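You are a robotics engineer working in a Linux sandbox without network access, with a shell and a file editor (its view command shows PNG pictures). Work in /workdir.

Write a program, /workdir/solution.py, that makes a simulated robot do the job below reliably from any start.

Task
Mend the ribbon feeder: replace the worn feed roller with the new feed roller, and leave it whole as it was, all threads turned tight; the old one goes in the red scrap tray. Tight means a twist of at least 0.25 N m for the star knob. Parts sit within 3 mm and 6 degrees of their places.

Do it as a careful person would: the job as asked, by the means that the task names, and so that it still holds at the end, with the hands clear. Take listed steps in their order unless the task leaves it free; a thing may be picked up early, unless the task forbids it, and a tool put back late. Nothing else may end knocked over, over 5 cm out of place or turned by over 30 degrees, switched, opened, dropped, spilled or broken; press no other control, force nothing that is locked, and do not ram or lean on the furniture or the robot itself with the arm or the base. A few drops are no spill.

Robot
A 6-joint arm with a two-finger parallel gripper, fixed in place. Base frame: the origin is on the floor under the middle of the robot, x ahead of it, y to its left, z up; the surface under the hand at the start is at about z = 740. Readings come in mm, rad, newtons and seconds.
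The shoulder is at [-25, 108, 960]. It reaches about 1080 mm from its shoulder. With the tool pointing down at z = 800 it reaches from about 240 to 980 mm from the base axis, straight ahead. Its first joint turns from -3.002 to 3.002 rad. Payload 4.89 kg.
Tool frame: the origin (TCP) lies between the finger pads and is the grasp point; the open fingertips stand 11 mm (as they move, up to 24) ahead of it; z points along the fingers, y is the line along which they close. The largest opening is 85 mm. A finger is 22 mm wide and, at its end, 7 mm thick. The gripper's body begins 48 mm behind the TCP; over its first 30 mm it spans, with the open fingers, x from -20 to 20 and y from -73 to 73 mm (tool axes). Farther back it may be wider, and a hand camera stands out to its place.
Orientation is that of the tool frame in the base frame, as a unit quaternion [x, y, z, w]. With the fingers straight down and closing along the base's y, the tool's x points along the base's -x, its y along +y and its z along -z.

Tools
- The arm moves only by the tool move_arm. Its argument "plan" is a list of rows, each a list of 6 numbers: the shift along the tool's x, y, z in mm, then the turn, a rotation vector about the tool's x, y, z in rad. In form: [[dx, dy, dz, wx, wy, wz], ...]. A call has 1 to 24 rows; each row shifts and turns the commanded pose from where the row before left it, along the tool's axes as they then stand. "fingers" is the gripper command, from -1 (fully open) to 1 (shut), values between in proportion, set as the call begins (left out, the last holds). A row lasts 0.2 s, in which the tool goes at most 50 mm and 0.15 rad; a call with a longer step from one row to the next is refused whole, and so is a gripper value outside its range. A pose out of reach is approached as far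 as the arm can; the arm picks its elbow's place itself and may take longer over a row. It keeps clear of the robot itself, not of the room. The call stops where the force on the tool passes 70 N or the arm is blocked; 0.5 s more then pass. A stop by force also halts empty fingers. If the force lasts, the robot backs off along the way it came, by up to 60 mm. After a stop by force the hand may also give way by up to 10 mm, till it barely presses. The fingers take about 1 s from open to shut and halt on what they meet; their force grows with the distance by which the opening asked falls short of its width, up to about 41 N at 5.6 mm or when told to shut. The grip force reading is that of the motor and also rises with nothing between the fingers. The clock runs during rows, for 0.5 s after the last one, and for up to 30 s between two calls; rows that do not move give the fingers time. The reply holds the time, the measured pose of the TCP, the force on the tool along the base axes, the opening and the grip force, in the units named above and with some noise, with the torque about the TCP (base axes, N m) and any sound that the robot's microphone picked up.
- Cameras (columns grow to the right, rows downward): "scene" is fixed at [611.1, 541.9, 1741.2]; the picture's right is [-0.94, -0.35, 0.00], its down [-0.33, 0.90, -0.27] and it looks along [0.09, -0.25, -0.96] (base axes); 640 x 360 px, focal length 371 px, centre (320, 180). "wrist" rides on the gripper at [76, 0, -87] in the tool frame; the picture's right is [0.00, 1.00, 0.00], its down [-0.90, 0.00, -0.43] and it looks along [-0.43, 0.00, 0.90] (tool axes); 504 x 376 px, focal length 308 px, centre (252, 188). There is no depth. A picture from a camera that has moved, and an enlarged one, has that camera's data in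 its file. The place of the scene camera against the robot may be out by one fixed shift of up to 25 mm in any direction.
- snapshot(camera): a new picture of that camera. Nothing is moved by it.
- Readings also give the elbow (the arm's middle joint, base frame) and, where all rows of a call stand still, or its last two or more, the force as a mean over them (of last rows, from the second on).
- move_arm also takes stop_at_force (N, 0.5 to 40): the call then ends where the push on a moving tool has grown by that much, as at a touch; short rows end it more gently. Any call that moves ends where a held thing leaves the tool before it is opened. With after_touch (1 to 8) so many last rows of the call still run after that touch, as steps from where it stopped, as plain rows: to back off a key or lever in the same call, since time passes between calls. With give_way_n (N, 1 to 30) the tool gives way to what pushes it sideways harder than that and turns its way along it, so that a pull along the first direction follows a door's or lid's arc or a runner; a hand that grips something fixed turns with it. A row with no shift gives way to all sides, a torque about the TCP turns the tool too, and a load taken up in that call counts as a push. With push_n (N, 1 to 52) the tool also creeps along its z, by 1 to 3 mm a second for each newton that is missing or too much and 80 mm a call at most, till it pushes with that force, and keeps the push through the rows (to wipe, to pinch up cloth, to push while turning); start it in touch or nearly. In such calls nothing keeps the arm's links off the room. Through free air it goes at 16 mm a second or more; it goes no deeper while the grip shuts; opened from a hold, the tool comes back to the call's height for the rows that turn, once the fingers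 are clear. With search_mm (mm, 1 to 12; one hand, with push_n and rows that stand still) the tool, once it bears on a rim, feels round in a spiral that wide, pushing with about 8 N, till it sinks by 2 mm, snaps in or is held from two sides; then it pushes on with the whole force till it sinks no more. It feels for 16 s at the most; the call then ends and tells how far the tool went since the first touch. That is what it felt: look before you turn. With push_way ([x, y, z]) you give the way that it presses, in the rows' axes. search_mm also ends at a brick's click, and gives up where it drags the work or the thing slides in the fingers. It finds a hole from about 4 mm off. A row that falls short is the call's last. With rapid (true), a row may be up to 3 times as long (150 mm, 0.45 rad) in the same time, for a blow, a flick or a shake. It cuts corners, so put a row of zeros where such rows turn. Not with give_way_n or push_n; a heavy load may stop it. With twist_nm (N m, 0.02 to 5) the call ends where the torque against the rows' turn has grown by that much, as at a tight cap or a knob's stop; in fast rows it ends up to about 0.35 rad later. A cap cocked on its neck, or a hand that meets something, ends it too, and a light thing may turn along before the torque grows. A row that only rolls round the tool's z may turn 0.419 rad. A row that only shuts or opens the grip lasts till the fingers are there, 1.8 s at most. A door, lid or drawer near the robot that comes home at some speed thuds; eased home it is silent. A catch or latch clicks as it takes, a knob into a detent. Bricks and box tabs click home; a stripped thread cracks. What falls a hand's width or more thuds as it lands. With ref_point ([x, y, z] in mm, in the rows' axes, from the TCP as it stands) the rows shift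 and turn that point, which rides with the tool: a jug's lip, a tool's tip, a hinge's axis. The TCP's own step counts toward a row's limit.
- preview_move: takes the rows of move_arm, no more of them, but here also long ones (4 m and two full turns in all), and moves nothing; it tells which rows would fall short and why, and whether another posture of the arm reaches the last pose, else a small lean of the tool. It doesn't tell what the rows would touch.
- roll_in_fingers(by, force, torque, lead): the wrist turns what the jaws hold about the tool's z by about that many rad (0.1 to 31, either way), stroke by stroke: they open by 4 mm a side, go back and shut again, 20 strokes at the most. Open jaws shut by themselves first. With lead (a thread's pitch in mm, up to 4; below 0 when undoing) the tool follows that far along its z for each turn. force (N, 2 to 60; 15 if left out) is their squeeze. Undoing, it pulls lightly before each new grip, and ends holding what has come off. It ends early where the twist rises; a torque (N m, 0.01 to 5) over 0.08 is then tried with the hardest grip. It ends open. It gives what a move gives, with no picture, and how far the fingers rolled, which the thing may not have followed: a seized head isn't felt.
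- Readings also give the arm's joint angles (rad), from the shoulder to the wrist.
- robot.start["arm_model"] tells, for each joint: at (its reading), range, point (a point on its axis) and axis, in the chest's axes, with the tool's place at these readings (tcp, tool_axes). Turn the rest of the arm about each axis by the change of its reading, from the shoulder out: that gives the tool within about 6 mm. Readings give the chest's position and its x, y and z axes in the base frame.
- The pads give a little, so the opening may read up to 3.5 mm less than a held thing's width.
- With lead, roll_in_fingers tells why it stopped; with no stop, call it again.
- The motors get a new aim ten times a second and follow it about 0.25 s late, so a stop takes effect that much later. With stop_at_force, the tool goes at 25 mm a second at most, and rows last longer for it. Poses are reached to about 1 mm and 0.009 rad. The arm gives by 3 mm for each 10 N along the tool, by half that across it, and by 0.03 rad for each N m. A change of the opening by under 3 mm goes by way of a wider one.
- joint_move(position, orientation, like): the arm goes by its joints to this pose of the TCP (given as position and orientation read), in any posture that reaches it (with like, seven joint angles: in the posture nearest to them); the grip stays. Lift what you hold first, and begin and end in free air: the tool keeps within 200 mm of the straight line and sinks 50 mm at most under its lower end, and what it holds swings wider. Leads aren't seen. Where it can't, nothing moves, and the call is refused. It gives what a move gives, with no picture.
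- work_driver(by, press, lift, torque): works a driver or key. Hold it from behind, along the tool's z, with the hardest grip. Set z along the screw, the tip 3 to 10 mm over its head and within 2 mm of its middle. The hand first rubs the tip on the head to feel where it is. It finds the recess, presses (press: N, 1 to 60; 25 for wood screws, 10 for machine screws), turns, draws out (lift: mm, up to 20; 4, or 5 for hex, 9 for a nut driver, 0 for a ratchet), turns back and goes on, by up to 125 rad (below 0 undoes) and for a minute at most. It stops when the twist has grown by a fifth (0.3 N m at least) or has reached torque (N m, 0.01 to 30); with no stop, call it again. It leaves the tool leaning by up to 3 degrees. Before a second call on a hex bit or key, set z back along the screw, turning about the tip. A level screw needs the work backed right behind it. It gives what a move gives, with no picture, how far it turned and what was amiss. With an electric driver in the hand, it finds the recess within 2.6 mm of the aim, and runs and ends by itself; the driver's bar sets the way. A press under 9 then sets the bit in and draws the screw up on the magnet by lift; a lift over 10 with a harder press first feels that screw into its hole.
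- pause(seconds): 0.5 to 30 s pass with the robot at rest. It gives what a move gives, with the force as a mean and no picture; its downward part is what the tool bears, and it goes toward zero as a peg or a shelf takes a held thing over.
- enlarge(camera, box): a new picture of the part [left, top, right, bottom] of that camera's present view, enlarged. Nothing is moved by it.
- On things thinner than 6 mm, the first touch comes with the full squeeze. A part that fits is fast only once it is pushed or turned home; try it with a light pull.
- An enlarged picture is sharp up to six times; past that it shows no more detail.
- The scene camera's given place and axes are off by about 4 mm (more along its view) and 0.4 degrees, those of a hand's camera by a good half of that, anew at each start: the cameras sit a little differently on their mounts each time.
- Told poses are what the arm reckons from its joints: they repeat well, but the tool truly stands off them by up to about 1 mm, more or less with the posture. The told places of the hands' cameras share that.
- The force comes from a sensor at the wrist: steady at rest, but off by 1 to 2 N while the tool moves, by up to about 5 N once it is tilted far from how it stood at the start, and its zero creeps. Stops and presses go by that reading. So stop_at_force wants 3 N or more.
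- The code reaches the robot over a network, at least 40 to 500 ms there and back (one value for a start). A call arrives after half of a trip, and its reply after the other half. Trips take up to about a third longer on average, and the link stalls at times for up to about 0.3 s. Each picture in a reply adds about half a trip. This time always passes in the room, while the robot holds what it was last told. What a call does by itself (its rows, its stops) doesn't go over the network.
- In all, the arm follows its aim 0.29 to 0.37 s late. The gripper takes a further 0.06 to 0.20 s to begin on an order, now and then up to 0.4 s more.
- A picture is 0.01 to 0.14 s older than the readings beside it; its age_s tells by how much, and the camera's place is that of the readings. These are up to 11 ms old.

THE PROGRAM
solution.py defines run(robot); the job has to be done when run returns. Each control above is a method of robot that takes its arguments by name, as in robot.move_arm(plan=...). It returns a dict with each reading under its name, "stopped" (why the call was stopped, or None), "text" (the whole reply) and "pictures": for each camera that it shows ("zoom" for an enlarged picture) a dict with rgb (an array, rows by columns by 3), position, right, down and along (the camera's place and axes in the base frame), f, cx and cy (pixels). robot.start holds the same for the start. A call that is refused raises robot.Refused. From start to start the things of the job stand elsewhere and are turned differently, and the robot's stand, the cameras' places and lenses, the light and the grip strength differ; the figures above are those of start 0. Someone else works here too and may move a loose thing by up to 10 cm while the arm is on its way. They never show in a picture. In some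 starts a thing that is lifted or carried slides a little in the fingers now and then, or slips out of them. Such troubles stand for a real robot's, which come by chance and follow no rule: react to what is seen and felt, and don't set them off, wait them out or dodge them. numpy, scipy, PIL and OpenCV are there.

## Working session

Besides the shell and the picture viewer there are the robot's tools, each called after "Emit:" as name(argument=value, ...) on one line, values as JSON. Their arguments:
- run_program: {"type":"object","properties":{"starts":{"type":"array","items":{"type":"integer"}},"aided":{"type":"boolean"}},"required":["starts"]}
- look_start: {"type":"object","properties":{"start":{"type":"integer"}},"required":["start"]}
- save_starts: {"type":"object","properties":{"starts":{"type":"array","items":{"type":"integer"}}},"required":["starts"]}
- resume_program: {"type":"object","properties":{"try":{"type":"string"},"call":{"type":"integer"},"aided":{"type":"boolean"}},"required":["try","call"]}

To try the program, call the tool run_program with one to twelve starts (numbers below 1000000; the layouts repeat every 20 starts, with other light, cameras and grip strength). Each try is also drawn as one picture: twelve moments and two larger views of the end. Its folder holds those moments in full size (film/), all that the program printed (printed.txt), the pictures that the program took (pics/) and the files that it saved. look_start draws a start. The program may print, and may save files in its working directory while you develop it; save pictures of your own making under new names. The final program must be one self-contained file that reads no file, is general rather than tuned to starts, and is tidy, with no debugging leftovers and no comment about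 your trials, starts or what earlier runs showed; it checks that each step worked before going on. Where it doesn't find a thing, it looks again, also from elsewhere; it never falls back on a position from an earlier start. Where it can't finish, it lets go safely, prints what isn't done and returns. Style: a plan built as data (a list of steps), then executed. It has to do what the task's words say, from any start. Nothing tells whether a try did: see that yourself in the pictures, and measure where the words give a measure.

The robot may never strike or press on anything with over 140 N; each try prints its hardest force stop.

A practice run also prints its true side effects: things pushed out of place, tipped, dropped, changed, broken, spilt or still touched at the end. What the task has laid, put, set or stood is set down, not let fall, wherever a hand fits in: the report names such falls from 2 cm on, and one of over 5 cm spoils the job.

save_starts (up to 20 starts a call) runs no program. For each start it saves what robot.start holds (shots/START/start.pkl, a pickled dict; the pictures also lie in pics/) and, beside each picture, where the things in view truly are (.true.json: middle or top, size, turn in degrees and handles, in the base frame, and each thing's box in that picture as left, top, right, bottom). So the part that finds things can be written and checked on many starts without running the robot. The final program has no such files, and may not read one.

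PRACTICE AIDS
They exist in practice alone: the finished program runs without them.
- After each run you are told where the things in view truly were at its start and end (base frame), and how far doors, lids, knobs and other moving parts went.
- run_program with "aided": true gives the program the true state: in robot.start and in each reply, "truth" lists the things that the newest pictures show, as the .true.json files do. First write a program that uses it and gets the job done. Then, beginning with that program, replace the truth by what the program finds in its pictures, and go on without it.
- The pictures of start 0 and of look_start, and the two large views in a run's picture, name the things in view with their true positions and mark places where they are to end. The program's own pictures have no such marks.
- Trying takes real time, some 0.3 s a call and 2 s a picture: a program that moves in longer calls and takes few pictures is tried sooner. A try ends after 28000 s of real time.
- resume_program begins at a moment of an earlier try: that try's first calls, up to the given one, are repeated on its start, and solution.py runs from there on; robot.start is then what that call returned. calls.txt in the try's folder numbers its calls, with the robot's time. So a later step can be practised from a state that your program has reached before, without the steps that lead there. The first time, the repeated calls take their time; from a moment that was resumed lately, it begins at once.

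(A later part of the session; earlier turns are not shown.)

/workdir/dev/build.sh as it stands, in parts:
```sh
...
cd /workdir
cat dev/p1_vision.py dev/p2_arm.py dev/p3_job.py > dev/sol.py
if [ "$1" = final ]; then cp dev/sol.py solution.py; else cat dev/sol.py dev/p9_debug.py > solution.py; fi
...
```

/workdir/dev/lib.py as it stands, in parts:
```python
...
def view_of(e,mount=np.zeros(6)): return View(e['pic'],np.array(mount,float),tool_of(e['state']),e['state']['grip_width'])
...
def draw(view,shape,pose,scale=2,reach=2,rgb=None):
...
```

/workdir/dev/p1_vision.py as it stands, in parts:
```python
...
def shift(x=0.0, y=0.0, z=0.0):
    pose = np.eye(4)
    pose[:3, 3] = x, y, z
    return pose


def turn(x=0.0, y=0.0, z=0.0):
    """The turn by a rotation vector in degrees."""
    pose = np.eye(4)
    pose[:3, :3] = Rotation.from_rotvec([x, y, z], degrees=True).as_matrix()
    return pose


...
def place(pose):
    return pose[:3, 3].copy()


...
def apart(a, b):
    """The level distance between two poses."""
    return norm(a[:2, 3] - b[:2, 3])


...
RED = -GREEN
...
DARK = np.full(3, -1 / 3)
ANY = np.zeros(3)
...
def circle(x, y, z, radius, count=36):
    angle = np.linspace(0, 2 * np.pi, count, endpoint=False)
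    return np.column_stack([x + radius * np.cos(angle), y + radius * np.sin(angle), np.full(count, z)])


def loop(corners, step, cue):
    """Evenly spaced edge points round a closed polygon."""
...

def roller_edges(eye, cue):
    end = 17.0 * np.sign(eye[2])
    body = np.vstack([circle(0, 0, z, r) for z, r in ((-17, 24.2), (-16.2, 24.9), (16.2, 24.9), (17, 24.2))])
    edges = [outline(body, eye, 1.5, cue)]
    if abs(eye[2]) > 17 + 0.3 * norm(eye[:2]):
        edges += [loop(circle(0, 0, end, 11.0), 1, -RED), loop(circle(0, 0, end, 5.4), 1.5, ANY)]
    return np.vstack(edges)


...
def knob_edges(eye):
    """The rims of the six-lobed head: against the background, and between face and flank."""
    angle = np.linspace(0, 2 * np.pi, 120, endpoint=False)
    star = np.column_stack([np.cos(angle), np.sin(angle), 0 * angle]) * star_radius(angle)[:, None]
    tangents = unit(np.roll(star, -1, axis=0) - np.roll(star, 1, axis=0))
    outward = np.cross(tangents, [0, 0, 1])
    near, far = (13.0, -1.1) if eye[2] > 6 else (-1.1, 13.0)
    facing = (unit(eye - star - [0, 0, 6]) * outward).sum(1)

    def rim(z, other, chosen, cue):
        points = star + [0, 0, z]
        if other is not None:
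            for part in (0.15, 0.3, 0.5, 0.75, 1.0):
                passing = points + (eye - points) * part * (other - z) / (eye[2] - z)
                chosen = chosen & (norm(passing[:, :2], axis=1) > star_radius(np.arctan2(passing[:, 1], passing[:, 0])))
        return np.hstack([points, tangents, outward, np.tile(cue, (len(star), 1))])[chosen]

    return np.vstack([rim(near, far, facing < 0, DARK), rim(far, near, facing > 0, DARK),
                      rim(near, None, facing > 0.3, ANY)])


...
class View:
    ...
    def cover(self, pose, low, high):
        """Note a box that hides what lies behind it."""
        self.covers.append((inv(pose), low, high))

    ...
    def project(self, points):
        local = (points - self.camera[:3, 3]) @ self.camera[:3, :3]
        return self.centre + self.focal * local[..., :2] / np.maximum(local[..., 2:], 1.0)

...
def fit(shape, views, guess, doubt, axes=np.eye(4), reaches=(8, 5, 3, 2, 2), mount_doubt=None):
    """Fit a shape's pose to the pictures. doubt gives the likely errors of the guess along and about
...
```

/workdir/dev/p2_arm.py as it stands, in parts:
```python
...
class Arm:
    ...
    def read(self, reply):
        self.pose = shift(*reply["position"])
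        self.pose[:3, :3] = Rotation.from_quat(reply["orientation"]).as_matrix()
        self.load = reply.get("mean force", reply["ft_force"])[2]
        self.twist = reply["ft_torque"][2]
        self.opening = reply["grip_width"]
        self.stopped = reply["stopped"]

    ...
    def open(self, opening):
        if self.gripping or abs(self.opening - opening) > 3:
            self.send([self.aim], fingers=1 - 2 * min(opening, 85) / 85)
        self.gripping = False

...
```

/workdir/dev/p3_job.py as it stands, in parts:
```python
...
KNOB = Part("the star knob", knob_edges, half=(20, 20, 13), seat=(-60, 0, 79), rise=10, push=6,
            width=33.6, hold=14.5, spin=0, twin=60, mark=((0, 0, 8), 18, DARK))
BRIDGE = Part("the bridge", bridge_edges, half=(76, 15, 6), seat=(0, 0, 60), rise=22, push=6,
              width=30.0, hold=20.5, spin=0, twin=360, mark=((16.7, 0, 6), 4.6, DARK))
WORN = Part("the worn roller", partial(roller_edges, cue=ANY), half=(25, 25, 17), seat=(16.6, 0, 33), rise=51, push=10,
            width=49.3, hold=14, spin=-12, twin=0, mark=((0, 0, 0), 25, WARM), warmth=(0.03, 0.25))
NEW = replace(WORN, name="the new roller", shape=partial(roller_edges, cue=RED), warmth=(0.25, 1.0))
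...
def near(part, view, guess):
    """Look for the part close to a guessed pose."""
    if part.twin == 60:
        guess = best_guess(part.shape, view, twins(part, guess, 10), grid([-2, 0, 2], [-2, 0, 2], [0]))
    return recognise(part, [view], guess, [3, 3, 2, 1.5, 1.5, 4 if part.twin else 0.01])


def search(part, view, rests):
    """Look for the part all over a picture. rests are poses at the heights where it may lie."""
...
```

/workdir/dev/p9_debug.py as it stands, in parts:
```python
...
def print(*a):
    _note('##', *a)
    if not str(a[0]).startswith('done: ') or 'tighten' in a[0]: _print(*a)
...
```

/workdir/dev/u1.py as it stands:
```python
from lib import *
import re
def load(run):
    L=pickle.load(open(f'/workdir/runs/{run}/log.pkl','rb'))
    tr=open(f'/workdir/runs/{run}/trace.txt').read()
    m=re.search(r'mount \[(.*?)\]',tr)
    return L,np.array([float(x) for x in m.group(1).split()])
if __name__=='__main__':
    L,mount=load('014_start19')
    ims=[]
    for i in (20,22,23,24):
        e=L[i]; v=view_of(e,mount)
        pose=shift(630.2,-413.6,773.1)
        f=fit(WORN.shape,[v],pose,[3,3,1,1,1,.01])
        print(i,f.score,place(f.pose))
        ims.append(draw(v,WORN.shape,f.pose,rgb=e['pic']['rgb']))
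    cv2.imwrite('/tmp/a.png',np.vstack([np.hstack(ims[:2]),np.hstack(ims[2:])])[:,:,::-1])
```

```bash
cd /workdir; python3 - <<'E'
import re,glob
for s in (1,2,3,4,6,7,8,9,10,11,13,19):
    ctx='';pic=None;out=[]
    for l in open(f'runs/014_start{s}/trace.txt'):
        if l.startswith('> '): ctx=l[2:].strip()
        m=re.match(r'\d+ PIC (\d+)',l)
        if m: pic=m.group(1)
        m=re.match(r'  fit (\w+) ([\d.]+)',l)
        if m and float(m.group(2))<0.75 and m.group(1)!='feeder_edges': out.append(f'{ctx.replace("the ","")}#{pic}:{m.group(1)[:2]}{m.group(2)}')
    print(s,' | '.join(out))
E
grep -A28 "> thread_on" runs/014_start9/trace.txt | tail -32 | cut -c1-170
```

```text
1 straddle star knob#9:kn0.73 | seek new roller#27:ro0.56 | straddle star knob#45:kn0.72
2 seek new roller#27:ro0.51 | straddle star knob#45:kn0.71
3 straddle star knob#9:kn0.74 | seek new roller#27:ro0.62 | locate new roller#31:ro0.43 | straddle star knob#48:kn0.72
4 straddle worn roller#22:ro0.72 | straddle worn roller#23:ro0.67 | check_grip#24:ro0.74 | check_grip#25:ro0.60 | check_grip#25:ro0.60 | seek new roller#27:ro0.72 | seek new roller#27:ro0.52 | locate bridge#38:br0.59 | locate bridge#38:br0.49 | locate bridge#38:br0.72 | straddle star knob#48:kn0.70 | check_grip#49:kn0.67 | check_grip#49:kn0.63 | locate star knob#56:kn0.69 | straddle star knob#57:kn0.70
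6 check_grip#25:ro0.68 | check_grip#25:ro0.68 | seek new roller#27:ro0.55 | straddle star knob#45:kn0.65 | locate star knob#52:kn0.67 | locate star knob#53:kn0.70 | locate star knob#56:kn0.72
7 straddle star knob#45:kn0.69
8 locate star knob#6:kn0.74 | straddle worn roller#23:ro0.70 | check_grip#25:ro0.71 | straddle star knob#46:kn0.70 | check_grip#47:kn0.72
9 seek new roller#27:ro0.65 | straddle star knob#45:kn0.70
10 straddle star knob#9:kn0.72 | check_grip#25:ro0.73 | seek new roller#27:ro0.70 | seek new roller#27:ro0.58 | straddle star knob#45:kn0.72
11 straddle worn roller#22:ro0.72 | straddle worn roller#23:ro0.65 | check_grip#24:ro0.63 | check_grip#24:ro0.62 | check_grip#25:ro0.65 | check_grip#25:ro0.65 | seek new roller#28:ro0.70 | seek new roller#28:ro0.54 | straddle star knob#46:kn0.65 | check_grip#49:kn0.72 | locate star knob#54:kn0.68 | locate star knob#57:kn0.74
13 locate star knob#6:kn0.73 | seek new roller#27:ro0.42 | seek new roller#27:ro0.40
19 straddle star knob#9:kn0.72 | straddle worn roller#22:ro0.64 | straddle worn roller#23:ro0.55 | straddle worn roller#26:ro0.62 | straddle worn roller#27:ro0.55 | straddle worn roller#30:ro0.65 | straddle worn roller#31:ro0.57 | straddle worn roller#34:ro0.65 | straddle worn roller#35:ro0.54 | straddle worn roller#38:ro0.67 | straddle worn roller#39:ro0.56 | locate worn roller#40:ro0.73 | straddle worn roller#42:ro0.62 | straddle worn roller#43:ro0.57
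  located [556.  279.7 752.8] y150.0 t0.2
> straddle the star knob
--
> thread_on
168 t 307.7 23  [678.8, 307.7, 860.5] y135.2 t0.2 j-120 F [-0.17, 0.64, -0.88] T -0.01 w 33.5  
> check_grip
169 PIC 47 wrist
  fit knob_edges 0.99 [677.4 308.6 845.4] y-44.9 t0.2 moved [-1.  -0.4 -0.3]
  in_hand [-1.6  0.3 15.1] [  -0.1    0.3 -179.9] at [677.4 308.6 845.4] y-44.9 t0.2
> lower
170 t 308.9 2  [680.0, 307.7, 860.2] y135.1 t0.2 j-120 F [-0.3, 0.5, -1.0] T -0.02 w 33.5  
171 t 311.3 9 {'stop_at_force': 6} [680.9, 308.3, 843.9] y135.1 t0.2 j-120 F [0.1, 0.3, -0.1] T 0.0 w 33.5 stopped in row 7: the force on the tool changed by as much as w
172 t 312.4 2  [680.9, 308.3, 843.9] y135.1 t0.2 j-120 F [0.1, 0.4, -0.2] T 0.0 w 33.5  
173 t 313.8 6 {'stop_at_force': 6} [680.9, 308.3, 843.9] y135.1 t0.2 j-120 F [0.0, 0.5, -0.3] T 0.0 w 33.5 stopped in row 4: the force on the tool changed by as much as w
< lower 2.148237941115667
> lift
174 t 315.2 1 {'stop_at_force': 12} [680.7, 307.9, 859.8] y135.1 t0.2 j-120 F [-0.1, 0.7, -0.6] T -0.01 w 33.5  
> check_grip
175 PIC 48 wrist
  fit knob_edges 0.98 [679.7 309.  844.8] y-44.9 t0.2 moved [0.4 0.2 0.1]
  in_hand [-1.5 -0.1 15. ] [  -0.1    0.2 -180. ] at [679.7 309.  844.8] y-44.9 t0.2
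> lower
176 t 316.4 2  [680.8, 308.0, 859.6] y135.1 t0.2 j-120 F [-0.3, 0.4, -1.0] T -0.02 w 33.5  
177 t 318.8 9 {'stop_at_force': 6} [680.5, 307.9, 843.9] y135.1 t0.2 j-120 F [0.2, 0.3, 0.0] T 0.01 w 33.5 stopped in row 7: the force on the tool changed by as much as w
178 t 319.9 2  [680.5, 307.9, 843.9] y135.1 t0.2 j-120 F [0.1, 0.3, 0.1] T 0.0 w 33.5  
179 t 321.3 6 {'stop_at_force': 6} [680.5, 307.8, 843.9] y135.1 t0.2 j-120 F [0.0, 0.3, -0.2] T 0.01 w 33.5 stopped in row 4: the force on the tool changed by as much as 
< lower 2.2266177824079705
> lift
180 t 322.7 1 {'stop_at_force': 12} [680.2, 307.9, 860.3] y135.1 t0.2 j-120 F [-0.1, 0.5, -0.9] T -0.02 w 33.5  
> check_grip
181 PIC 49 wrist
  fit knob_edges 0.98 [679.2 308.7 845.2] y-44.9 t0.2 moved [-0.  -0.4 -0. ]
```

```bash
cd /workdir; for s in 1 13 7; do echo == $s; tail -32 runs/014_start$s/trace.txt | cut -c1-150; done
```

```text
== 1
  fit knob_edges 0.82 [680.1 258.6 818.8] y121.4 t0.2 moved [-0.5  1.3 -0.6]
  located [680.1 258.6 818.8] y121.4 t0.2
## done: screw the star knob back on
> locate the star knob
225 t 424.3 4  [680.0, 258.2, 894.1] y121.7 t0.2 j-111 F [-0.2, 0.0, -1.0] T -0.01 w 51.2  
226 PIC 53 wrist
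  fit knob_edges 0.86 [680.1 259.1 818.5] y121.4 t0.3 moved [ 0.   0.4 -0.2]
  located [680.1 259.1 818.5] y121.4 t0.3
> straddle the star knob
227 t 426.3 6  [680.5, 258.5, 861.3] y121.7 t0.2 j-111 F [-0.2, -0.1, 0.0] T 0.01 w 51.2  
228 PIC 54 wrist
  fit knob_edges 0.79 [680.3 259.  818.8] y121.4 t0.5 moved [ 0.1 -0.1  0.3]
229 t 428.2 2 {'stop_at_force': 6} [680.0, 258.4, 833.3] y121.7 t0.2 j-111 F [-0.2, -0.3, -0.4] T -0.02 w 51.2  
230 PIC 55 wrist
  fit knob_edges 0.88 [680.2 258.8 819.1] y121.5 t0.3 moved [-0.1 -0.1  0.3]
231 t 429.8 1 {'fingers': 1.0} [680.4, 258.7, 833.5] y121.4 t0.1 j-110 F [-0.1, -0.23, -0.2] T 0.08 w 33.5  
232 t 430.7 1  [680.3, 258.7, 833.5] y116.0 t0.2 j-105 F [2.3, 0.2, -0.6] T 0.26 w 33.5  
233 t 431.6 1  [680.3, 258.7, 833.4] y113.0 t0.0 j-102 F [1.7, 0.0, -0.6] T 0.24 w 33.5  
234 t 432.5 1  [680.2, 258.7, 833.3] y110.2 t0.0 j-99 F [3.1, 0.4, -0.6] T 0.43 w 33.5  
235 t 433.4 1  [680.2, 258.6, 833.2] y107.4 t0.2 j-96 F [-3.0, -1.1, 2.1] T 0.52 w 33.5  
236 t 434.3 1  [680.2, 258.6, 833.1] y104.7 t0.1 j-94 F [-4.2, -1.4, 1.9] T 0.6 w 33.5  
237 t 435.2 1  [680.1, 258.6, 833.0] y101.7 t0.1 j-91 F [-4.1, -0.7, 2.3] T 0.75 w 34.1  
> let_go
238 t 437.3 1 {'fingers': -0.23} [680.1, 258.7, 833.0] y101.7 t0.1 j-91 F [-0.32, -0.14, -0.72] T -0.02 w 52.5  
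239 t 438.8 4  [680.2, 259.0, 875.6] y100.7 t0.2 j-89 F [-0.54, -0.18, -0.99] T -0.02 w 52.5  
> locate the star knob
240 t 439.9 2  [680.0, 259.0, 893.9] y100.7 t0.2 j-89 F [-0.5, -0.5, -1.1] T -0.02 w 52.5  
241 PIC 56 wrist
  fit knob_edges 0.76 [679.9 259.2 818.6] y162.7 t0.1 moved [-0.3  0.3 -0.5]
  located [679.9 259.2 818.6] y162.7 t0.1
## done: tighten the star knob
242 t 442.1 7  [679.7, 259.2, 1060.1] y100.7 t0.2 j-89 F [-0.58, -0.38, -0.62] T -0.03 w 52.5  
== 13
  located [730.1 309.5 817.9] y125.1 t0.2
## done: screw the star knob back on
> locate the star knob
227 t 430.7 2  [730.1, 309.6, 892.8] y122.0 t0.1 j-108 F [0.8, -0.4, -0.6] T -0.03 w 52.5  
228 PIC 53 wrist
  fit knob_edges 0.83 [730.  309.7 817.6] y125.2 t0.2 moved [-0.1  0.2 -0.3]
  located [730.  309.7 817.6] y125.2 t0.2
> straddle the star knob
229 t 432.9 6  [730.2, 309.6, 861.1] y125.3 t0.5 j-111 F [0.7, -0.3, 0.1] T -0.01 w 51.9  
230 PIC 54 wrist
  fit knob_edges 0.87 [729.8 309.8 817.8] y125.2 t0.1 moved [-0.1  0.1  0.2]
231 t 434.9 2 {'stop_at_force': 6} [730.2, 309.7, 832.1] y125.2 t0.1 j-111 F [0.2, -0.7, -0.7] T -0.02 w 51.9  
232 PIC 55 wrist
  fit knob_edges 0.89 [730.1 309.6 818.2] y125.3 t0.1 moved [ 0.3 -0.2  0.4]
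233 t 436.5 1 {'fingers': 1.0} [730.0, 309.6, 832.1] y125.2 t0.1 j-111 F [-0.44, -1.01, -0.05] T -0.02 w 33.6  
234 t 437.5 1  [729.9, 309.6, 832.1] y120.0 t0.0 j-106 F [1.2, -3.2, -0.1] T 0.27 w 33.6  
235 t 438.4 1  [729.9, 309.6, 832.1] y117.1 t0.1 j-103 F [3.4, 0.5, -1.1] T 0.36 w 33.6  
236 t 439.4 1  [729.9, 309.6, 832.1] y114.0 t0.1 j-100 F [3.6, -0.8, -0.5] T 0.37 w 33.6  
237 t 440.3 1  [729.9, 309.5, 832.0] y111.2 t0.1 j-97 F [1.9, -0.3, -0.5] T 0.41 w 33.6  
238 t 441.3 1  [729.9, 309.5, 831.9] y108.6 t0.2 j-94 F [0.6, -0.5, -0.4] T 0.47 w 33.6  
239 t 442.2 1  [729.9, 309.5, 831.9] y105.6 t0.2 j-91 F [-1.6, -1.2, 2.3] T 0.7 w 33.9  
240 t 443.2 1  [729.8, 309.5, 831.8] y102.7 t0.2 j-88 F [-2.7, -0.9, 1.8] T 0.81 w 33.9  
> let_go
241 t 444.6 1 {'fingers': -0.22} [729.9, 309.5, 831.8] y101.6 t0.2 j-87 F [0.36, -0.54, -0.49] T -0.03 w 52.5  
242 t 446.1 4  [729.7, 309.4, 874.4] y101.6 t0.2 j-87 F [0.31, -0.56, -0.86] T -0.01 w 52.5  
> locate the star knob
243 t 447.6 4  [730.4, 310.4, 893.0] y101.6 t0.2 j-87 F [0.8, -0.7, -1.3] T -0.02 w 52.5  
244 PIC 56 wrist
  fit knob_edges 0.86 [730.  309.9 817.7] y164.2 t0.2 moved [-0.1  0.2 -0.6]
  located [730.  309.9 817.7] y164.2 t0.2
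## done: tighten the star knob
245 t 449.9 7  [729.4, 309.7, 1059.3] y101.6 t0.0 j-87 F [0.06, -0.56, -0.29] T -0.03 w 52.5  
== 7
  located [630.8 208.6 818.7] y117.9 t0.3
## done: screw the star knob back on
> locate the star knob
224 t 482.4 4  [630.9, 209.2, 893.2] y116.9 t0.1 j-109 F [-0.4, 0.1, -0.7] T 0.0 w 52.3  
225 PIC 53 wrist
  fit knob_edges 0.82 [630.8 208.7 818.6] y117.9 t0.1 moved [ 0.   0.1 -0.1]
  located [630.8 208.7 818.6] y117.9 t0.1
> straddle the star knob
226 t 485.0 6  [630.8, 208.7, 861.1] y117.9 t0.1 j-111 F [-0.4, 0.1, -0.5] T 0.0 w 52.3  
227 PIC 54 wrist
  fit knob_edges 0.82 [630.6 208.7 818.9] y117.9 t0.0 moved [-0.2  0.   0.4]
228 t 487.5 2 {'stop_at_force': 6} [630.9, 208.8, 833.6] y117.9 t0.1 j-111 F [-0.3, 0.0, -0.4] T 0.0 w 52.3  
229 PIC 55 wrist
  fit knob_edges 0.88 [630.5 208.7 819.3] y117.9 t0.0 moved [-0.1 -0.   0.4]
230 t 489.7 1 {'fingers': 1.0} [631.0, 208.9, 833.8] y117.9 t0.1 j-111 F [0.41, 0.75, -0.28] T 0.09 w 33.6  
231 t 490.9 1  [631.0, 208.9, 833.8] y112.3 t0.2 j-105 F [3.7, 1.9, -0.2] T 0.29 w 33.6  
232 t 492.0 1  [631.0, 208.9, 833.7] y109.5 t0.2 j-102 F [-1.8, -0.5, -0.1] T 0.23 w 33.6  
233 t 493.1 1  [631.0, 208.8, 833.6] y106.6 t0.2 j-99 F [3.1, 0.2, -0.2] T 0.49 w 33.6  
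234 t 494.2 1  [630.9, 208.8, 833.5] y103.6 t0.1 j-96 F [0.4, 0.1, 0.6] T 0.5 w 33.6  
235 t 495.3 1  [630.9, 208.8, 833.4] y100.9 t0.1 j-94 F [-2.6, 0.0, 0.3] T 0.53 w 34.1  
236 t 496.6 1  [630.9, 208.8, 833.3] y98.1 t0.1 j-91 F [0.0, -0.4, 0.7] T 0.7 w 34.1  
237 t 497.7 1  [630.9, 208.8, 833.2] y95.3 t0.2 j-88 F [-0.5, -0.5, 0.9] T 0.81 w 34.1  
> let_go
238 t 499.2 1 {'fingers': -0.23} [630.9, 208.8, 833.2] y94.0 t0.2 j-87 F [-0.42, 0.25, -0.52] T -0.02 w 52.3  
239 t 500.9 4  [630.8, 209.0, 875.5] y94.0 t0.2 j-87 F [-0.68, 0.71, -0.63] T -0.03 w 52.3  
> locate the star knob
240 t 502.2 2  [630.9, 208.9, 894.5] y94.0 t0.2 j-87 F [-0.5, 0.3, -0.7] T -0.02 w 52.3  
241 PIC 56 wrist
  fit knob_edges 0.83 [630.9 208.6 818.8] y156.5 t0.0 moved [ 0.4 -0.1 -0.5]
  located [630.9 208.6 818.8] y156.5 t0.0
## done: tighten the star knob
242 t 505.1 7  [630.2, 208.9, 1060.9] y94.0 t0.2 j-87 F [-0.52, 0.39, -0.2] T -0.01 w 52.3  
```

```bash
cd /workdir; cat > dev/u2.py <<'E'
from u1 import *
L,mount=load('014_start9')
print(L[47]['truth'][0])
for s in (1,2,3,4,6,7,8,9,10,11,13):
    L,mount=load(f'014_start{s}')
    tr=open(f'/workdir/runs/014_start{s}/trace.txt').read().split('\n')
    # first straddle of knob, and thread_on of knob
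    seat=None;t0=None
    for i,l in enumerate(tr):
        m=re.match(r'\d+ PIC (\d+)',l)
        if m and 'knob_edges' in tr[i+1]:
            k=int(m.group(1)); t=[t for t in L[k]['truth'] if 'knob' in t['name']]
            est=np.array([float(x) for x in re.search(r'\[(.*?)\]',tr[i+1]).group(1).split()])
            if t and (k in (6,7,8) or 'check_grip' in tr[i-1]): print(s,k,tr[i-1][:12],est,np.array(t[0]['centre']),est-t[0]['centre'])
    if s==9: pass
E
python3 dev/u2.py | awk '$1==9 || $1==1 || $1==4 || NR==1'; grep -A45 "> thread_on" runs/014_start9/trace.txt | tail -16 | cut -c1-170
```

```text
{'name': 'new feed roller', 'centre': [680.0, 387.0, 773.0], 'size': [50.0, 49.0, 34.0], 'yaw': 71.0, 'tilt': 0, 'foot_top_z': [756.0, 790.0]}
1 6 13 t 21.8 8  [679.9 259.  818.6] [680. 260. 819.] [-0.1 -1.  -0.4]
1 8 18 t 33.7 24 [680.7 259.4 818.8] [680. 260. 819.] [ 0.7 -0.6 -0.2]
1 10 > check_grip [680.9 258.5 846. ] [681. 260. 846.] [-0.1 -1.5  0. ]
1 11 > check_grip [555.4 228.9 845.5] [555. 230. 846.] [ 0.4 -1.1 -0.5]
1 46 > check_grip [555.4 229.1 846.1] [555. 230. 846.] [ 0.4 -0.9  0.1]
1 47 > check_grip [681.4 258.1 846. ] [681. 259. 846.] [ 0.4 -0.9  0. ]
1 48 > check_grip [680.2 258.7 826.4] [680. 260. 826.] [ 0.2 -1.3  0.4]
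4 6 13 t 22.6 8  [628.9 210.2 818.1] [630. 210. 819.] [-1.1  0.2 -0.9]
4 8 18 t 34.6 23 [629.3 209.7 818.3] [630. 210. 819.] [-0.7 -0.3 -0.7]
4 10 > check_grip [628.  209.  845.1] [629. 209. 846.] [-1.   0.  -0.9]
4 11 > check_grip [504.4 180.  845.3] [505. 180. 846.] [-0.6  0.  -0.7]
4 49 > check_grip [504.9 179.6 845.7] [505. 180. 846.] [-0.1 -0.4 -0.3]
4 50 > check_grip [627.7 209.5 845.7] [629. 210. 846.] [-1.3 -0.5 -0.3]
4 51 > check_grip [628.9 209.7 826.4] [630. 210. 826.] [-1.1 -0.3  0.4]
9 6 13 t 22.6 8  [679.2 310.4 818.8] [680. 310. 819.] [-0.8  0.4 -0.2]
9 8 19 t 35.8 1  [679.  309.1 819. ] [680. 310. 819.] [-1.  -0.9  0. ]
9 10 > check_grip [678.4 309.2 845.8] [680. 309. 846.] [-1.6  0.2 -0.2]
9 11 > check_grip [554.4 280.4 845.6] [556. 280. 846.] [-1.6  0.4 -0.4]
9 46 > check_grip [556.2 277.9 845.5] [556. 279. 845.] [ 0.2 -1.1  0.5]
9 47 > check_grip [677.4 308.6 845.4] [679. 308. 845.] [-1.6  0.6  0.4]
9 48 > check_grip [679.7 309.  844.8] [681. 308. 845.] [-1.3  1.  -0.2]
9 49 > check_grip [679.2 308.7 845.2] [680. 308. 845.] [-0.8  0.7  0.2]
9 50 > check_grip [678.9 310.6 826.4] [680. 310. 826.] [-1.1  0.6  0.4]
> lower
182 t 323.9 2  [680.4, 309.3, 860.0] y135.6 t0.2 j-120 F [0.1, 0.3, -0.7] T -0.01 w 33.5  
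183 t 326.6 9 {'stop_at_force': 6} [680.1, 309.9, 841.9] y135.6 t0.2 j-120 F [-0.3, 0.8, -0.1] T 0.01 w 33.5 stopped in row 9: the force on the tool changed by as much as
< lower 0.18838231858353538
> check_grip
184 PIC 50 wrist
  fit knob_edges 0.81 [678.9 310.6 826.4] y-44.4 t0.4 moved [-0.1 -0.  -0.4]
  in_hand [-1.3  0.3 15.5] [  -1.     0.2 -180. ] at [678.9 310.6 826.4] y-44.4 t0.4
185 t 327.7 1  [680.1, 309.9, 841.9] y135.6 t0.2 j-120 F [-0.5, 0.7, 2.0] T 0.01 w 33.5  
186 t 331.0 13  [679.8, 310.5, 840.6] y-104.2 t0.1 j120 F [0.19, 4.46, 3.92] T 0.03 w 33.5  
187 t 332.5 4  [679.8, 310.5, 840.7] y-104.2 t0.1 j120 F [3.61, 5.78, -8.51] T 0.04 w 33.5  
188 t 333.4 1  [679.8, 310.5, 840.7] y-104.2 t0.1 j120 F [1.1, 4.7, 0.1] T 0.01 w 33.5  
> let_go
189 t 335.1 1 {'fingers': -0.21} [679.8, 310.6, 840.7] y-104.2 t0.3 j120 F [0.21, 0.5, -0.59] T -0.01 w 51.1  
190 t 336.1 2  [679.8, 309.4, 874.6] y-104.2 t0.3 j120 F [0.1, 0.4, -0.3] T -0.01 w 51.1  
> locate the star knob
```

```bash
cd /workdir; cat > dev/slides.py <<'E'
import re,sys,glob,numpy as np
np.set_printoptions(precision=1,suppress=True,linewidth=200)
for f in sorted(sum((glob.glob(f'/workdir/runs/{p}*/trace.txt') for p in sys.argv[1:]),[])):
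    prev=None;out=[];n=0
    for l in open(f):
        m=re.match(r'(\d+) ',l)
        if m:n=m.group(1)
        if l.startswith('> straddle'): prev=None; part=l.split()[-2][:3]+l.split()[-1][:3]
        m=re.match(r'  in_hand \[(.*?)\] \[(.*?)\]',l)
        if m:
            p=np.array([float(x) for x in m.group(1).split()]); r=np.array([float(x) for x in m.group(2).split()])
            from scipy.spatial.transform import Rotation as R
            z=R.from_rotvec(r,degrees=True).as_matrix()[2,2]; tilt=np.degrees(np.arccos(min(1,abs(z))))
            if (prev is not None and np.abs(p-prev).max()>1.2) or tilt>2 or abs(p[0])>2.5: out.append(f'{part}@{n} {prev}->{p} tilt{tilt:.1f}')
            prev=p
    print(f.split('/')[-2],*out,sep='\n    ')
E
python3 dev/slides.py 013 014
```

```text
013_start0
    stakno@221 [ 0.4  1.  15. ]->[-0.1 -0.5 14.9] tilt0.3
013_start5
    newrol@159 [-0.7 -0.9 14.5]->[ 0.9 -0.  14.8] tilt0.6
    stakno@226 [-0.1 -0.9 15.2]->[-0.3  0.9 14.9] tilt0.1
014_start1
    stakno@169 [ 0.1 -0.2 14.1]->[ 1.5  0.5 14.4] tilt0.3
014_start10
    stakno@168 [-0.1  0.6 14.1]->[-0.1 -1.  14.5] tilt0.3
014_start11
    newrol@131 [ 0.4 -0.3 15. ]->[ 0.1  1.  14.2] tilt0.7
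    stakno@171 [-0.  -0.3 14.1]->[-1.4  0.6 14.3] tilt0.2
014_start13
014_start19
014_start2
014_start3
    stakno@178 [-0.6 -0.6 16.2]->[-0.7  0.9 20.2] tilt0.2
014_start4
    newrol@129 [ 0.5 -0.6 13.9]->[ 0.8  0.7 13.6] tilt0.7
    stakno@175 [-0.8 -0.3 13.9]->[-1.3  1.  13.9] tilt0.5
014_start6
014_start7
    newrol@129 [ 0.4 -1.3 15. ]->[ 1.9 -0.1 15. ] tilt0.4
    stakno@168 [-0.6 -1.2 15. ]->[ 0.7  0.4 14.8] tilt0.1
014_start8
014_start9
```

```bash
cd /workdir; sed -n '/^170 /,/^192 /p' runs/014_start3/trace.txt | cut -c1-170; grep -B22 "lower 2.1" runs/014_start3/trace.txt | cut -c1-170; cat runs/014_start3/printed.txt | head -20
```

```text
170 t 332.1 21  [604.8, 279.7, 795.1] y-29.8 t0.2 j44 F [0.44, -0.23, -0.19] T 0.02 w 54.2  
171 PIC 47 wrist
  fit knob_edges 0.92 [604.9 279.3 752.2] y150.2 t0.2 moved [0.4 0.2 0.4]
172 t 334.4 2 {'stop_at_force': 6} [604.8, 279.8, 767.2] y-29.8 t0.2 j44 F [0.4, 0.2, 0.3] T 0.01 w 54.2  
173 PIC 48 wrist
  fit knob_edges 0.72 [604.9 279.  752.4] y150.1 t0.1 moved [-0.  -0.3  0.2]
174 t 336.3 1 {'fingers': 1.0} [604.7, 279.8, 767.2] y-29.8 t0.2 j44 F [0.12, 0.1, 0.47] T 0.01 w 33.5  
> lift
175 t 340.9 5 {'stop_at_force': 12} [604.4, 279.8, 859.4] y-29.8 t0.2 j44 F [0.2, -0.2, -0.9] T 0.0 w 33.5  
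> check_grip
176 PIC 49 wrist
  fit knob_edges 0.77 [604.5 278.9 843.2] y149.9 t0.2 moved [-0.1 -0.1 -1.4]
  in_hand [-0.6 -0.6 16.2] [  -0.1   -0.5 -179.7] at [604.5 278.9 843.2] y149.9 t0.2
> start_thread
> thread_on
177 t 346.6 23  [729.2, 308.1, 860.0] y134.0 t0.7 j-120 F [-0.05, -0.39, -0.61] T 0.01 w 33.5  
> check_grip
178 PIC 50 wrist
  fit knob_edges 0.98 [728.2 308.2 839.8] y-46.1 t0.8 moved [-1.2 -0.9 -4. ]
  in_hand [-0.7  0.9 20.2] [   0.3   -0.1 -180. ] at [728.2 308.2 839.8] y-46.1 t0.8
> lower
179 t 348.2 2  [730.9, 309.6, 859.5] y134.6 t0.4 j-120 F [-0.7, -0.5, -0.3] T 0.02 w 33.5  
180 t 350.4 9 {'stop_at_force': 6} [730.2, 309.8, 846.2] y134.6 t0.4 j-120 F [0.3, -0.2, 0.3] T 0.03 w 33.5 stopped in row 7: the force on the tool changed by as much as 
< lower 0.16625797235872142
> check_grip
181 PIC 51 wrist
  fit knob_edges 0.80 [729.2 309.4 825.6] y-45.5 t0.0 moved [-0.  -0.2 -0.4]
  in_hand [-0.6  1.  20.6] [   0.6   -0.  -179.9] at [729.2 309.4 825.6] y-45.5 t0.0
182 t 351.8 1  [730.2, 309.8, 846.2] y134.6 t0.4 j-120 F [0.3, -0.2, 2.9] T 0.02 w 33.5  
183 t 355.2 13  [729.9, 310.5, 845.4] y-105.8 t0.2 j120 F [-1.12, 1.14, 3.05] T 0.01 w 33.5  
184 t 356.9 4  [729.9, 310.6, 845.4] y-105.8 t0.1 j120 F [2.7, 3.57, -9.05] T 0.03 w 33.5  
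185 t 357.9 1  [729.9, 310.6, 845.4] y-105.8 t0.1 j120 F [0.4, 3.0, 0.0] T 0.03 w 33.5  
> let_go
186 t 359.4 1 {'fingers': -0.21} [729.8, 309.6, 845.3] y-105.8 t0.5 j120 F [0.11, 0.33, -0.12] T 0.01 w 51.5  
187 t 360.7 2  [730.1, 309.8, 874.8] y-105.8 t0.5 j120 F [0.8, 0.0, 0.0] T 0.0 w 51.5  
> locate the star knob
188 t 362.3 4  [731.0, 309.9, 900.1] y-105.8 t0.1 j120 F [-0.6, -0.3, -0.1] T 0.0 w 51.5  
189 PIC 52 wrist
  fit knob_edges 0.94 [729.4 309.2 824.9] y74.2 t0.4 moved [ 0.7 -0.6  0.2]
  located [729.4 309.2 824.9] y74.2 t0.4
> run_down
> straddle the star knob
190 t 368.3 24  [729.9, 310.1, 899.8] y79.9 t0.4 j-65 F [0.3, -0.8, 0.3] T 0.01 w 51.5  
191 t 371.8 13  [729.4, 309.6, 867.8] y133.8 t0.4 j-119 F [0.7, -0.5, 0.2] T 0.02 w 51.5  
192 PIC 53 wrist
79 PIC 15 wrist
  fit bridge_edges 0.97 [729.4 369.2 799.4] y90.0 t0.4 moved [ 0.1 -0.   0.1]
80 t 177.0 1 {'stop_at_force': 6} [729.5, 369.1, 819.5] y90.0 t0.3 j-71 F [0.4, -0.5, -0.2] T 0.01 w 49.9  
81 PIC 16 wrist
  fit bridge_edges 0.93 [729.3 369.3 799.3] y90.0 t0.3 moved [-0.2  0.1 -0.1]
82 t 179.2 1 {'fingers': 1.0} [729.4, 369.0, 819.8] y90.0 t0.2 j-71 F [0.21, -0.51, 0.11] T 0.03 w 30.0  
> lift
83 t 181.6 2 {'stop_at_force': 12} [729.3, 369.0, 859.4] y90.0 t0.2 j-71 F [0.3, 0.1, -2.1] T 0.0 w 30.0  
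> check_grip
84 PIC 17 wrist
  fit bridge_edges 0.98 [728.7 369.1 838.6] y90.0 t0.3 moved [-0.5 -0.2 -0.2]
  in_hand [-0.1  0.7 20.8] [-0.1 -0.1 -0. ] at [728.7 369.1 838.6] y90.0 t0.3
85 t 184.0 6  [601.4, 408.3, 859.5] y90.0 t0.2 j-64 F [0.13, -0.22, -1.72] T -0.01 w 30.0  
> check_grip
86 PIC 18 wrist
  fit bridge_edges 0.98 [601.  408.5 838.7] y90.0 t0.1 moved [ 0.2  0.2 -0. ]
  in_hand [-0.3  0.5 20.8] [-0.1 -0.1 -0. ] at [601.  408.5 838.7] y90.0 t0.1
> lower
87 t 185.5 2  [601.6, 408.2, 859.4] y90.0 t0.2 j-64 F [1.0, -0.1, -1.4] T 0.0 w 30.0  
88 t 190.9 13 {'stop_at_force': 4.5} [601.6, 408.5, 768.3] y90.0 t0.3 j-65 F [-0.2, -1.0, 0.8] T 0.03 w 30.0 stopped in row 11: the force on the tool changed by as much a
89 t 192.2 2  [601.7, 408.6, 768.3] y90.2 t0.3 j-65 F [0.8, -0.2, -0.3] T 0.02 w 30.0  
90 t 193.5 6 {'stop_at_force': 4.5} [601.7, 408.6, 768.3] y90.0 t0.3 j-65 F [0.4, 0.0, 0.2] T 0.01 w 30.0 stopped in row 3: the force on the tool changed by as much as wa
< lower 2.117504435610499
put the new roller on the shaft: the new roller is no longer where it was
done: tighten the star knob
```

```bash
cd /workdir; cat > dev/u3.py <<'E'
from u1 import *
ims=[]
for s,i in ((4,48),(4,49),(4,56),(4,57),(6,45),(6,52),(11,46),(11,54),(8,6)):
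    L,mount=load(f'014_start{s}')
    tr=open(f'/workdir/runs/014_start{s}/trace.txt').read().split('\n')
    k=[j for j,l in enumerate(tr) if re.match(rf'\d+ PIC {i} ',l)][0]
    m=re.search(r'\[(.*?)\] y(\S+)',tr[k+1]); pose=shift(*[float(x) for x in m.group(1).split()])@turn(z=float(m.group(2)))
    e=L[i]; v=view_of(e,mount)
    f=fit(KNOB.shape,[v],pose,[3,3,1,1,1,3]); print(s,i,f.score)
    g=np.uint8(255*(e['pic']['rgb']/255.)**0.55)
    im=draw(v,KNOB.shape,f.pose,scale=4,rgb=g)
    c=(v.project(place(f.pose))*4).astype(int)
    im=np.pad(im,((300,300),(300,300),(0,0)))
    ims.append(im[c[1]+20:c[1]+580,c[0]+20:c[0]+580])
cv2.imwrite('/tmp/a.png',np.vstack([np.hstack(ims[i:i+3]) for i in (0,3,6)])[:,:,::-1])
E
python3 dev/u3.py
```

```text
4 48 0.697841726618705
4 49 0.6699029126213593
4 56 0.6935483870967742
4 57 0.7022900763358778
6 45 0.6617647058823529
6 52 0.656
11 46 0.6544117647058824
11 54 0.6942148760330579
8 6 0.7384615384615385
```

View /tmp/a.png

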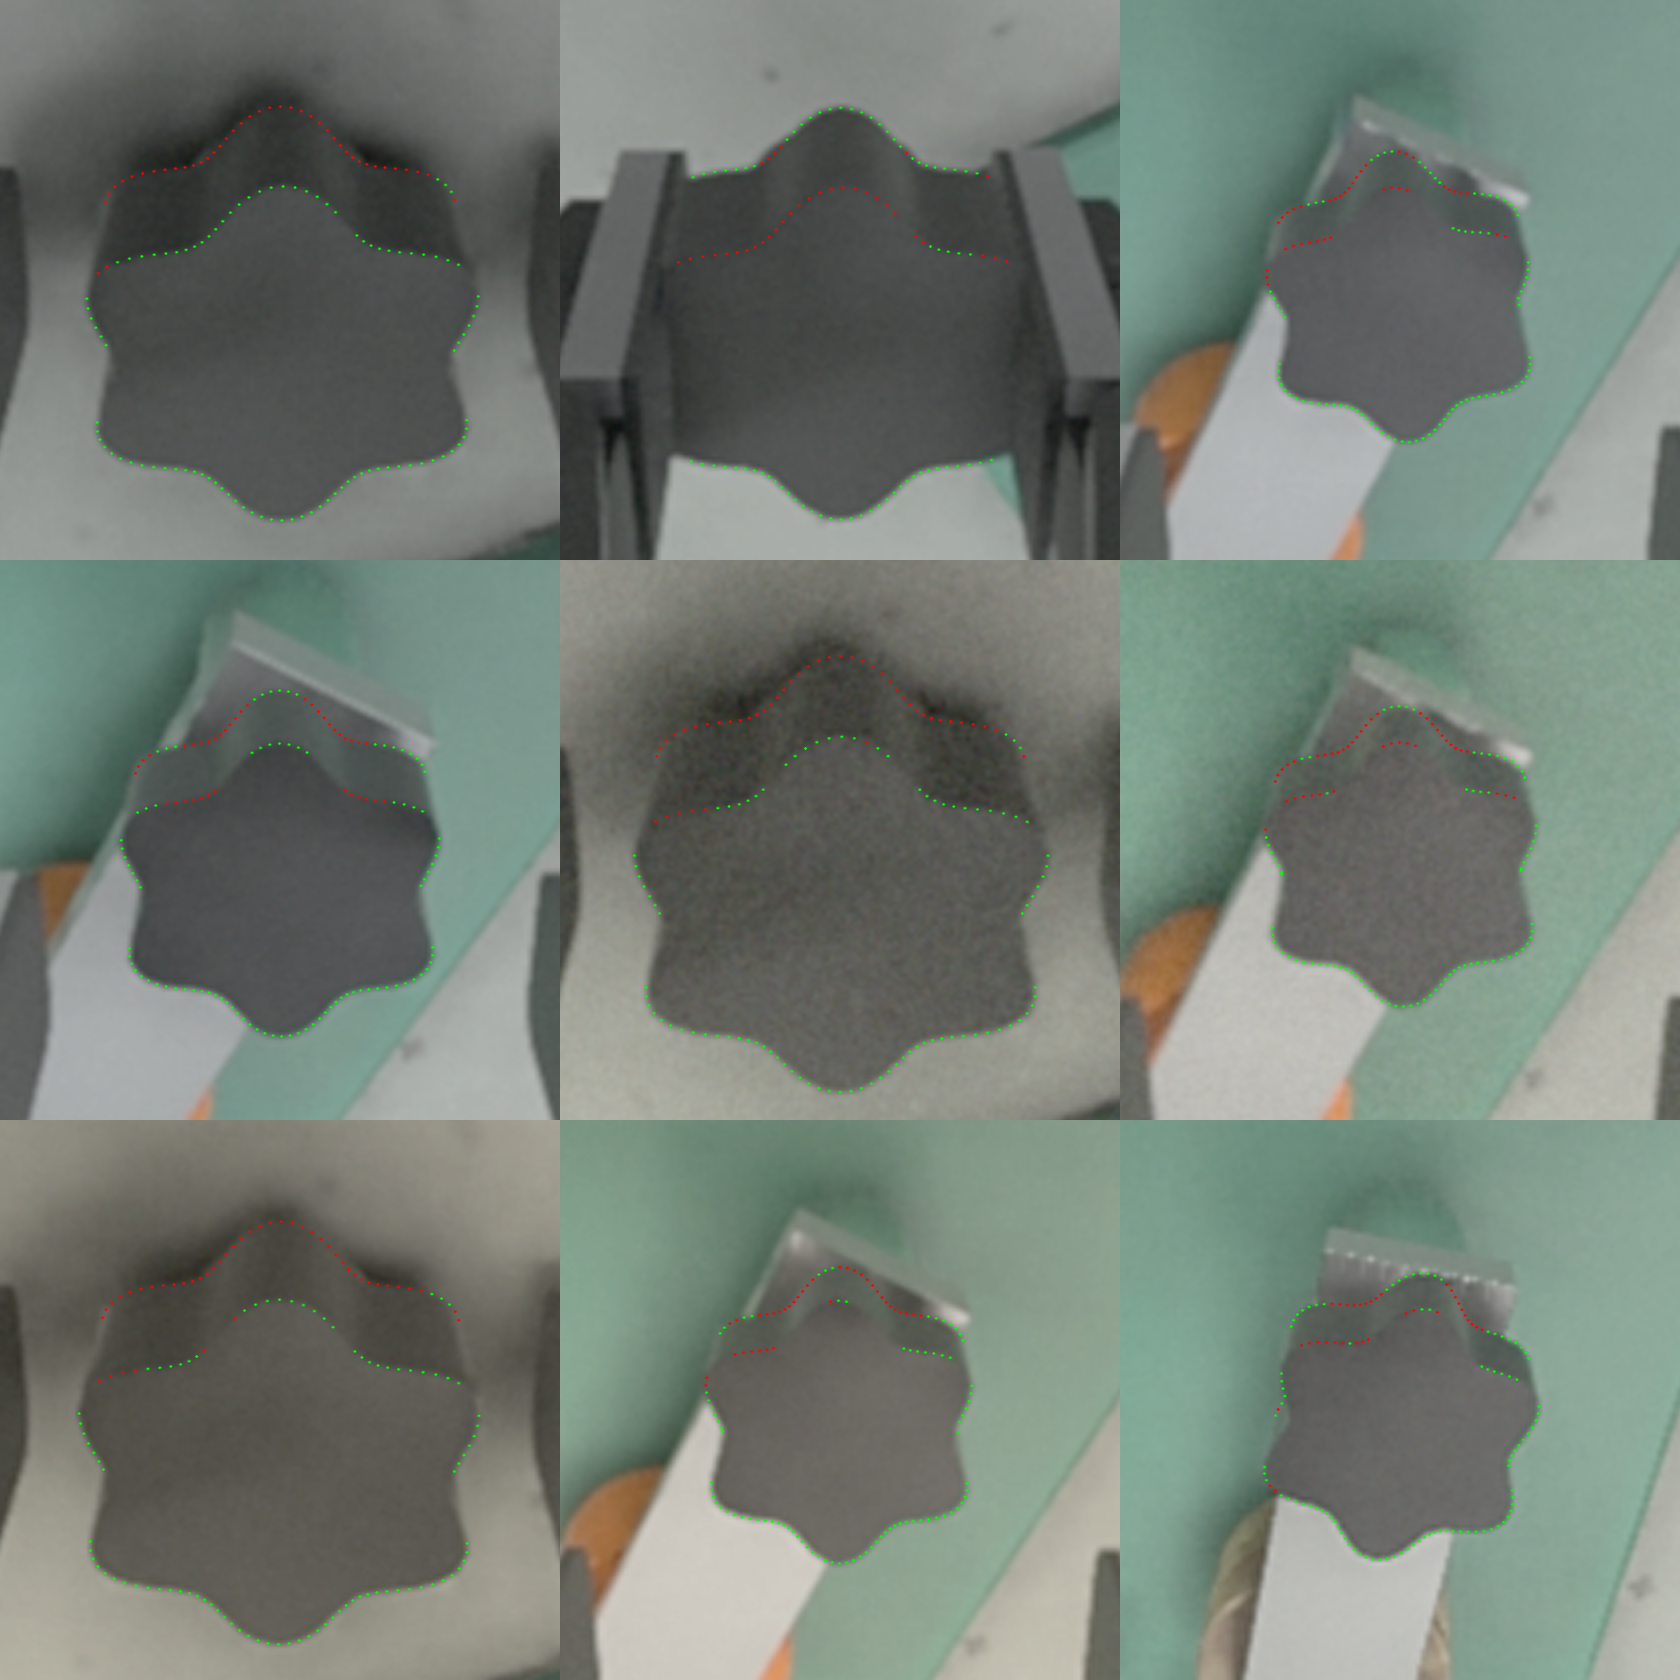

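```bash
cd /workdir; python3 - <<'E'
import re
p='dev/p1_vision.py'; s=open(p).read()
s=s.replace('''def roller_edges(eye, cue):''','''def roller_edges(eye, cue):''')
s=s.replace('''loop(circle(0, 0, end, 11.0), 1, -RED)''','''loop(circle(0, 0, end, 11.0), 1, -cue)''')
s=s.replace('''    return np.vstack([rim(near, far, facing < 0, DARK), rim(far, near, facing > 0, DARK),
                      rim(near, None, facing > 0.3, ANY)])''','''    faint = np.vstack([rim(far, near, facing > 0, DARK), rim(near, None, facing > 0.3, ANY)])
    return np.vstack([rim(near, far, facing < 0, DARK), faint[::2]])''')
open(p,'w').write(s)
E
cat dev/p1_vision.py dev/p2_arm.py dev/p3_job.py > dev/sol.py
cat > dev/u4.py <<'E'
from u1 import *
import collections
res=collections.defaultdict(list)
for s in (1,2,3,4,6,7,8,9,10,11,13,19):
    L,mount=load(f'014_start{s}')
    tr=open(f'/workdir/runs/014_start{s}/trace.txt').read().split('\n')
    m=re.search(r'\[(.*?)\] y(\S+)',[l for l in tr if l.startswith('  feeder')][0]); feeder=shift(*[float(x) for x in m.group(1).split()])@turn(z=float(m.group(2)))
    ctx='';part=None
    for k,l in enumerate(tr):
        if l.startswith('> '):
            ctx=l.split()[1]
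            for P in (KNOB,BRIDGE,WORN,NEW):
                if P.name in l: part=P
        m=re.match(r'\d+ PIC (\d+)',l)
        if m and ctx in('straddle','locate','check_grip') and tr[k+1].startswith('  fit') and 'tray' not in tr[k+1]:
            i=int(m.group(1)); old=float(tr[k+1].split()[2])
            m=re.search(r'\[(.*?)\] y(\S+)',tr[k+1]); pose=shift(*[float(x) for x in m.group(1).split()])@turn(z=float(m.group(2)))
            v=view_of(L[i],mount); v.cover(feeder,[42,-18,12],[78,18,50])
            f=fit(part.shape,[v],pose,[3,3,1,1,1,3 if part.twin else .01])
            res[part.name,ctx].append((round(f.score,2),old,s,i))
for k,v in res.items(): print(k,sorted(v)[:5])
E
python3 dev/u4.py
```

```text
('the star knob', 'locate') [(0.78, 0.67, 6, 52), (0.78, 0.68, 11, 54), (0.78, 0.69, 4, 56), (0.79, 0.73, 13, 6), (0.8, 0.7, 6, 53)]
('the star knob', 'straddle') [(0.7, 0.72, 10, 9), (0.72, 0.73, 1, 9), (0.72, 0.74, 3, 9), (0.76, 0.65, 6, 45), (0.76, 0.78, 10, 8)]
('the star knob', 'check_grip') [(0.76, 0.67, 4, 49), (0.79, 0.72, 11, 49), (0.8, 0.72, 8, 47), (0.82, 0.76, 9, 46), (0.83, 0.76, 8, 49)]
('the bridge', 'locate') [(0.59, 0.59, 4, 38), (0.92, 0.91, 19, 13), (0.93, 0.94, 6, 42), (0.95, 0.95, 3, 13), (0.95, 0.95, 6, 13)]
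('the bridge', 'straddle') [(0.84, 0.84, 4, 40), (0.88, 0.88, 2, 38), (0.88, 0.88, 10, 37), (0.88, 0.88, 11, 39), (0.89, 0.89, 4, 16)]
('the bridge', 'check_grip') [(0.9, 0.9, 6, 41), (0.9, 0.9, 8, 42), (0.92, 0.92, 7, 41), (0.93, 0.92, 8, 41), (0.93, 0.93, 3, 44)]
('the worn roller', 'locate') [(0.86, 0.81, 11, 26), (0.9, 0.82, 4, 26), (0.9, 0.89, 10, 26), (0.9, 0.92, 9, 26), (0.91, 0.87, 3, 26)]
('the worn roller', 'straddle') [(0.79, 0.76, 10, 23), (0.82, 0.76, 2, 23), (0.83, 0.67, 4, 23), (0.84, 0.65, 11, 23), (0.84, 0.7, 8, 23)]
('the worn roller', 'check_grip') [(0.77, 0.73, 10, 25), (0.79, 0.6, 4, 25), (0.8, 0.71, 8, 25), (0.8, 0.76, 2, 25), (0.81, 0.68, 6, 25)]
('the new roller', 'straddle') [(0.93, 0.94, 6, 31), (0.96, 0.96, 13, 31), (0.97, 0.97, 10, 30), (0.98, 0.98, 4, 31), (0.98, 0.98, 11, 31)]
('the new roller', 'check_grip') [(0.85, 0.86, 4, 34), (0.87, 0.87, 6, 34), (0.87, 0.88, 6, 32), (0.88, 0.88, 1, 34), (0.88, 0.88, 3, 37)]
('the new roller', 'locate') [(0.93, 0.93, 3, 31), (0.95, 0.95, 3, 32), (0.96, 0.96, 8, 36), (0.97, 0.97, 1, 35), (0.97, 0.97, 3, 38)]
```

```bash
cd /workdir; cat > dev/u5.py <<'E'
from u1 import *
import collections
rng=np.random.default_rng(0)
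res=collections.defaultdict(list)
for s in (1,2,4,6,9,10,11,13):
    L,mount=load(f'014_start{s}')
    tr=open(f'/workdir/runs/014_start{s}/trace.txt').read().split('\n')
    ctx='';part=None
    for k,l in enumerate(tr):
        if l.startswith('> '):
            ctx=l.split()[1]
            for P in (KNOB,BRIDGE,WORN,NEW):
                if P.name in l: part=P
        m=re.match(r'\d+ PIC (\d+)',l)
        if m and ctx in('straddle','locate') and tr[k+1].startswith('  fit') and 'tray' not in tr[k+1]:
            i=int(m.group(1))
            m=re.search(r'\[(.*?)\] y(\S+)',tr[k+1]); pose=shift(*[float(x) for x in m.group(1).split()])@turn(z=float(m.group(2)))
            v=view_of(L[i],mount)
            for _ in range(6):
                d=rng.uniform(8,60); a=rng.uniform(0,6.28)
                g=shift(d*np.cos(a),d*np.sin(a))@pose
                f=near(part,v,g)
                if apart(f.pose,pose)>3: res[part.name,ctx].append((round(f.score,2),int(d),s,i))
for k,v in res.items(): print(k,len(v),sorted(v)[::-1][:5])
E
time python3 dev/u5.py
```

```text
('the star knob', 'locate') 333 [(0.47, 56, 1, 56), (0.33, 11, 4, 52), (0.32, 9, 13, 53), (0.3, 9, 6, 12), (0.28, 12, 11, 12)]
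('the star knob', 'straddle') 379 [(0.3, 10, 6, 54), (0.28, 45, 13, 51), (0.27, 15, 13, 8), (0.26, 31, 10, 44), (0.26, 10, 13, 44)]
('the bridge', 'locate') 204 [(0.65, 36, 10, 13), (0.63, 47, 4, 36), (0.62, 12, 9, 13), (0.61, 48, 1, 13), (0.59, 10, 6, 42)]
('the bridge', 'straddle') 192 [(0.69, 42, 2, 15), (0.67, 58, 2, 16), (0.65, 40, 13, 15), (0.6, 45, 10, 37), (0.6, 43, 4, 40)]
('the worn roller', 'locate') 96 [(0.48, 9, 9, 20), (0.36, 11, 13, 20), (0.28, 16, 13, 20), (0.28, 9, 10, 20), (0.27, 8, 10, 26)]
('the worn roller', 'straddle') 94 [(0.25, 12, 6, 22), (0.23, 9, 6, 22), (0.2, 15, 9, 23), (0.2, 11, 9, 22), (0.19, 11, 13, 22)]
('the new roller', 'straddle') 93 [(0.22, 8, 1, 30), (0.15, 9, 13, 31), (0.14, 11, 13, 31), (0.1, 12, 11, 32), (0.1, 11, 11, 31)]
('the new roller', 'locate') 48 [(0.21, 15, 2, 35), (0.21, 12, 10, 35), (0.19, 15, 9, 35), (0.17, 12, 11, 36), (0.07, 13, 6, 35)]
real	0m14.180s
user	0m14.249s
sys	0m0.116s
```

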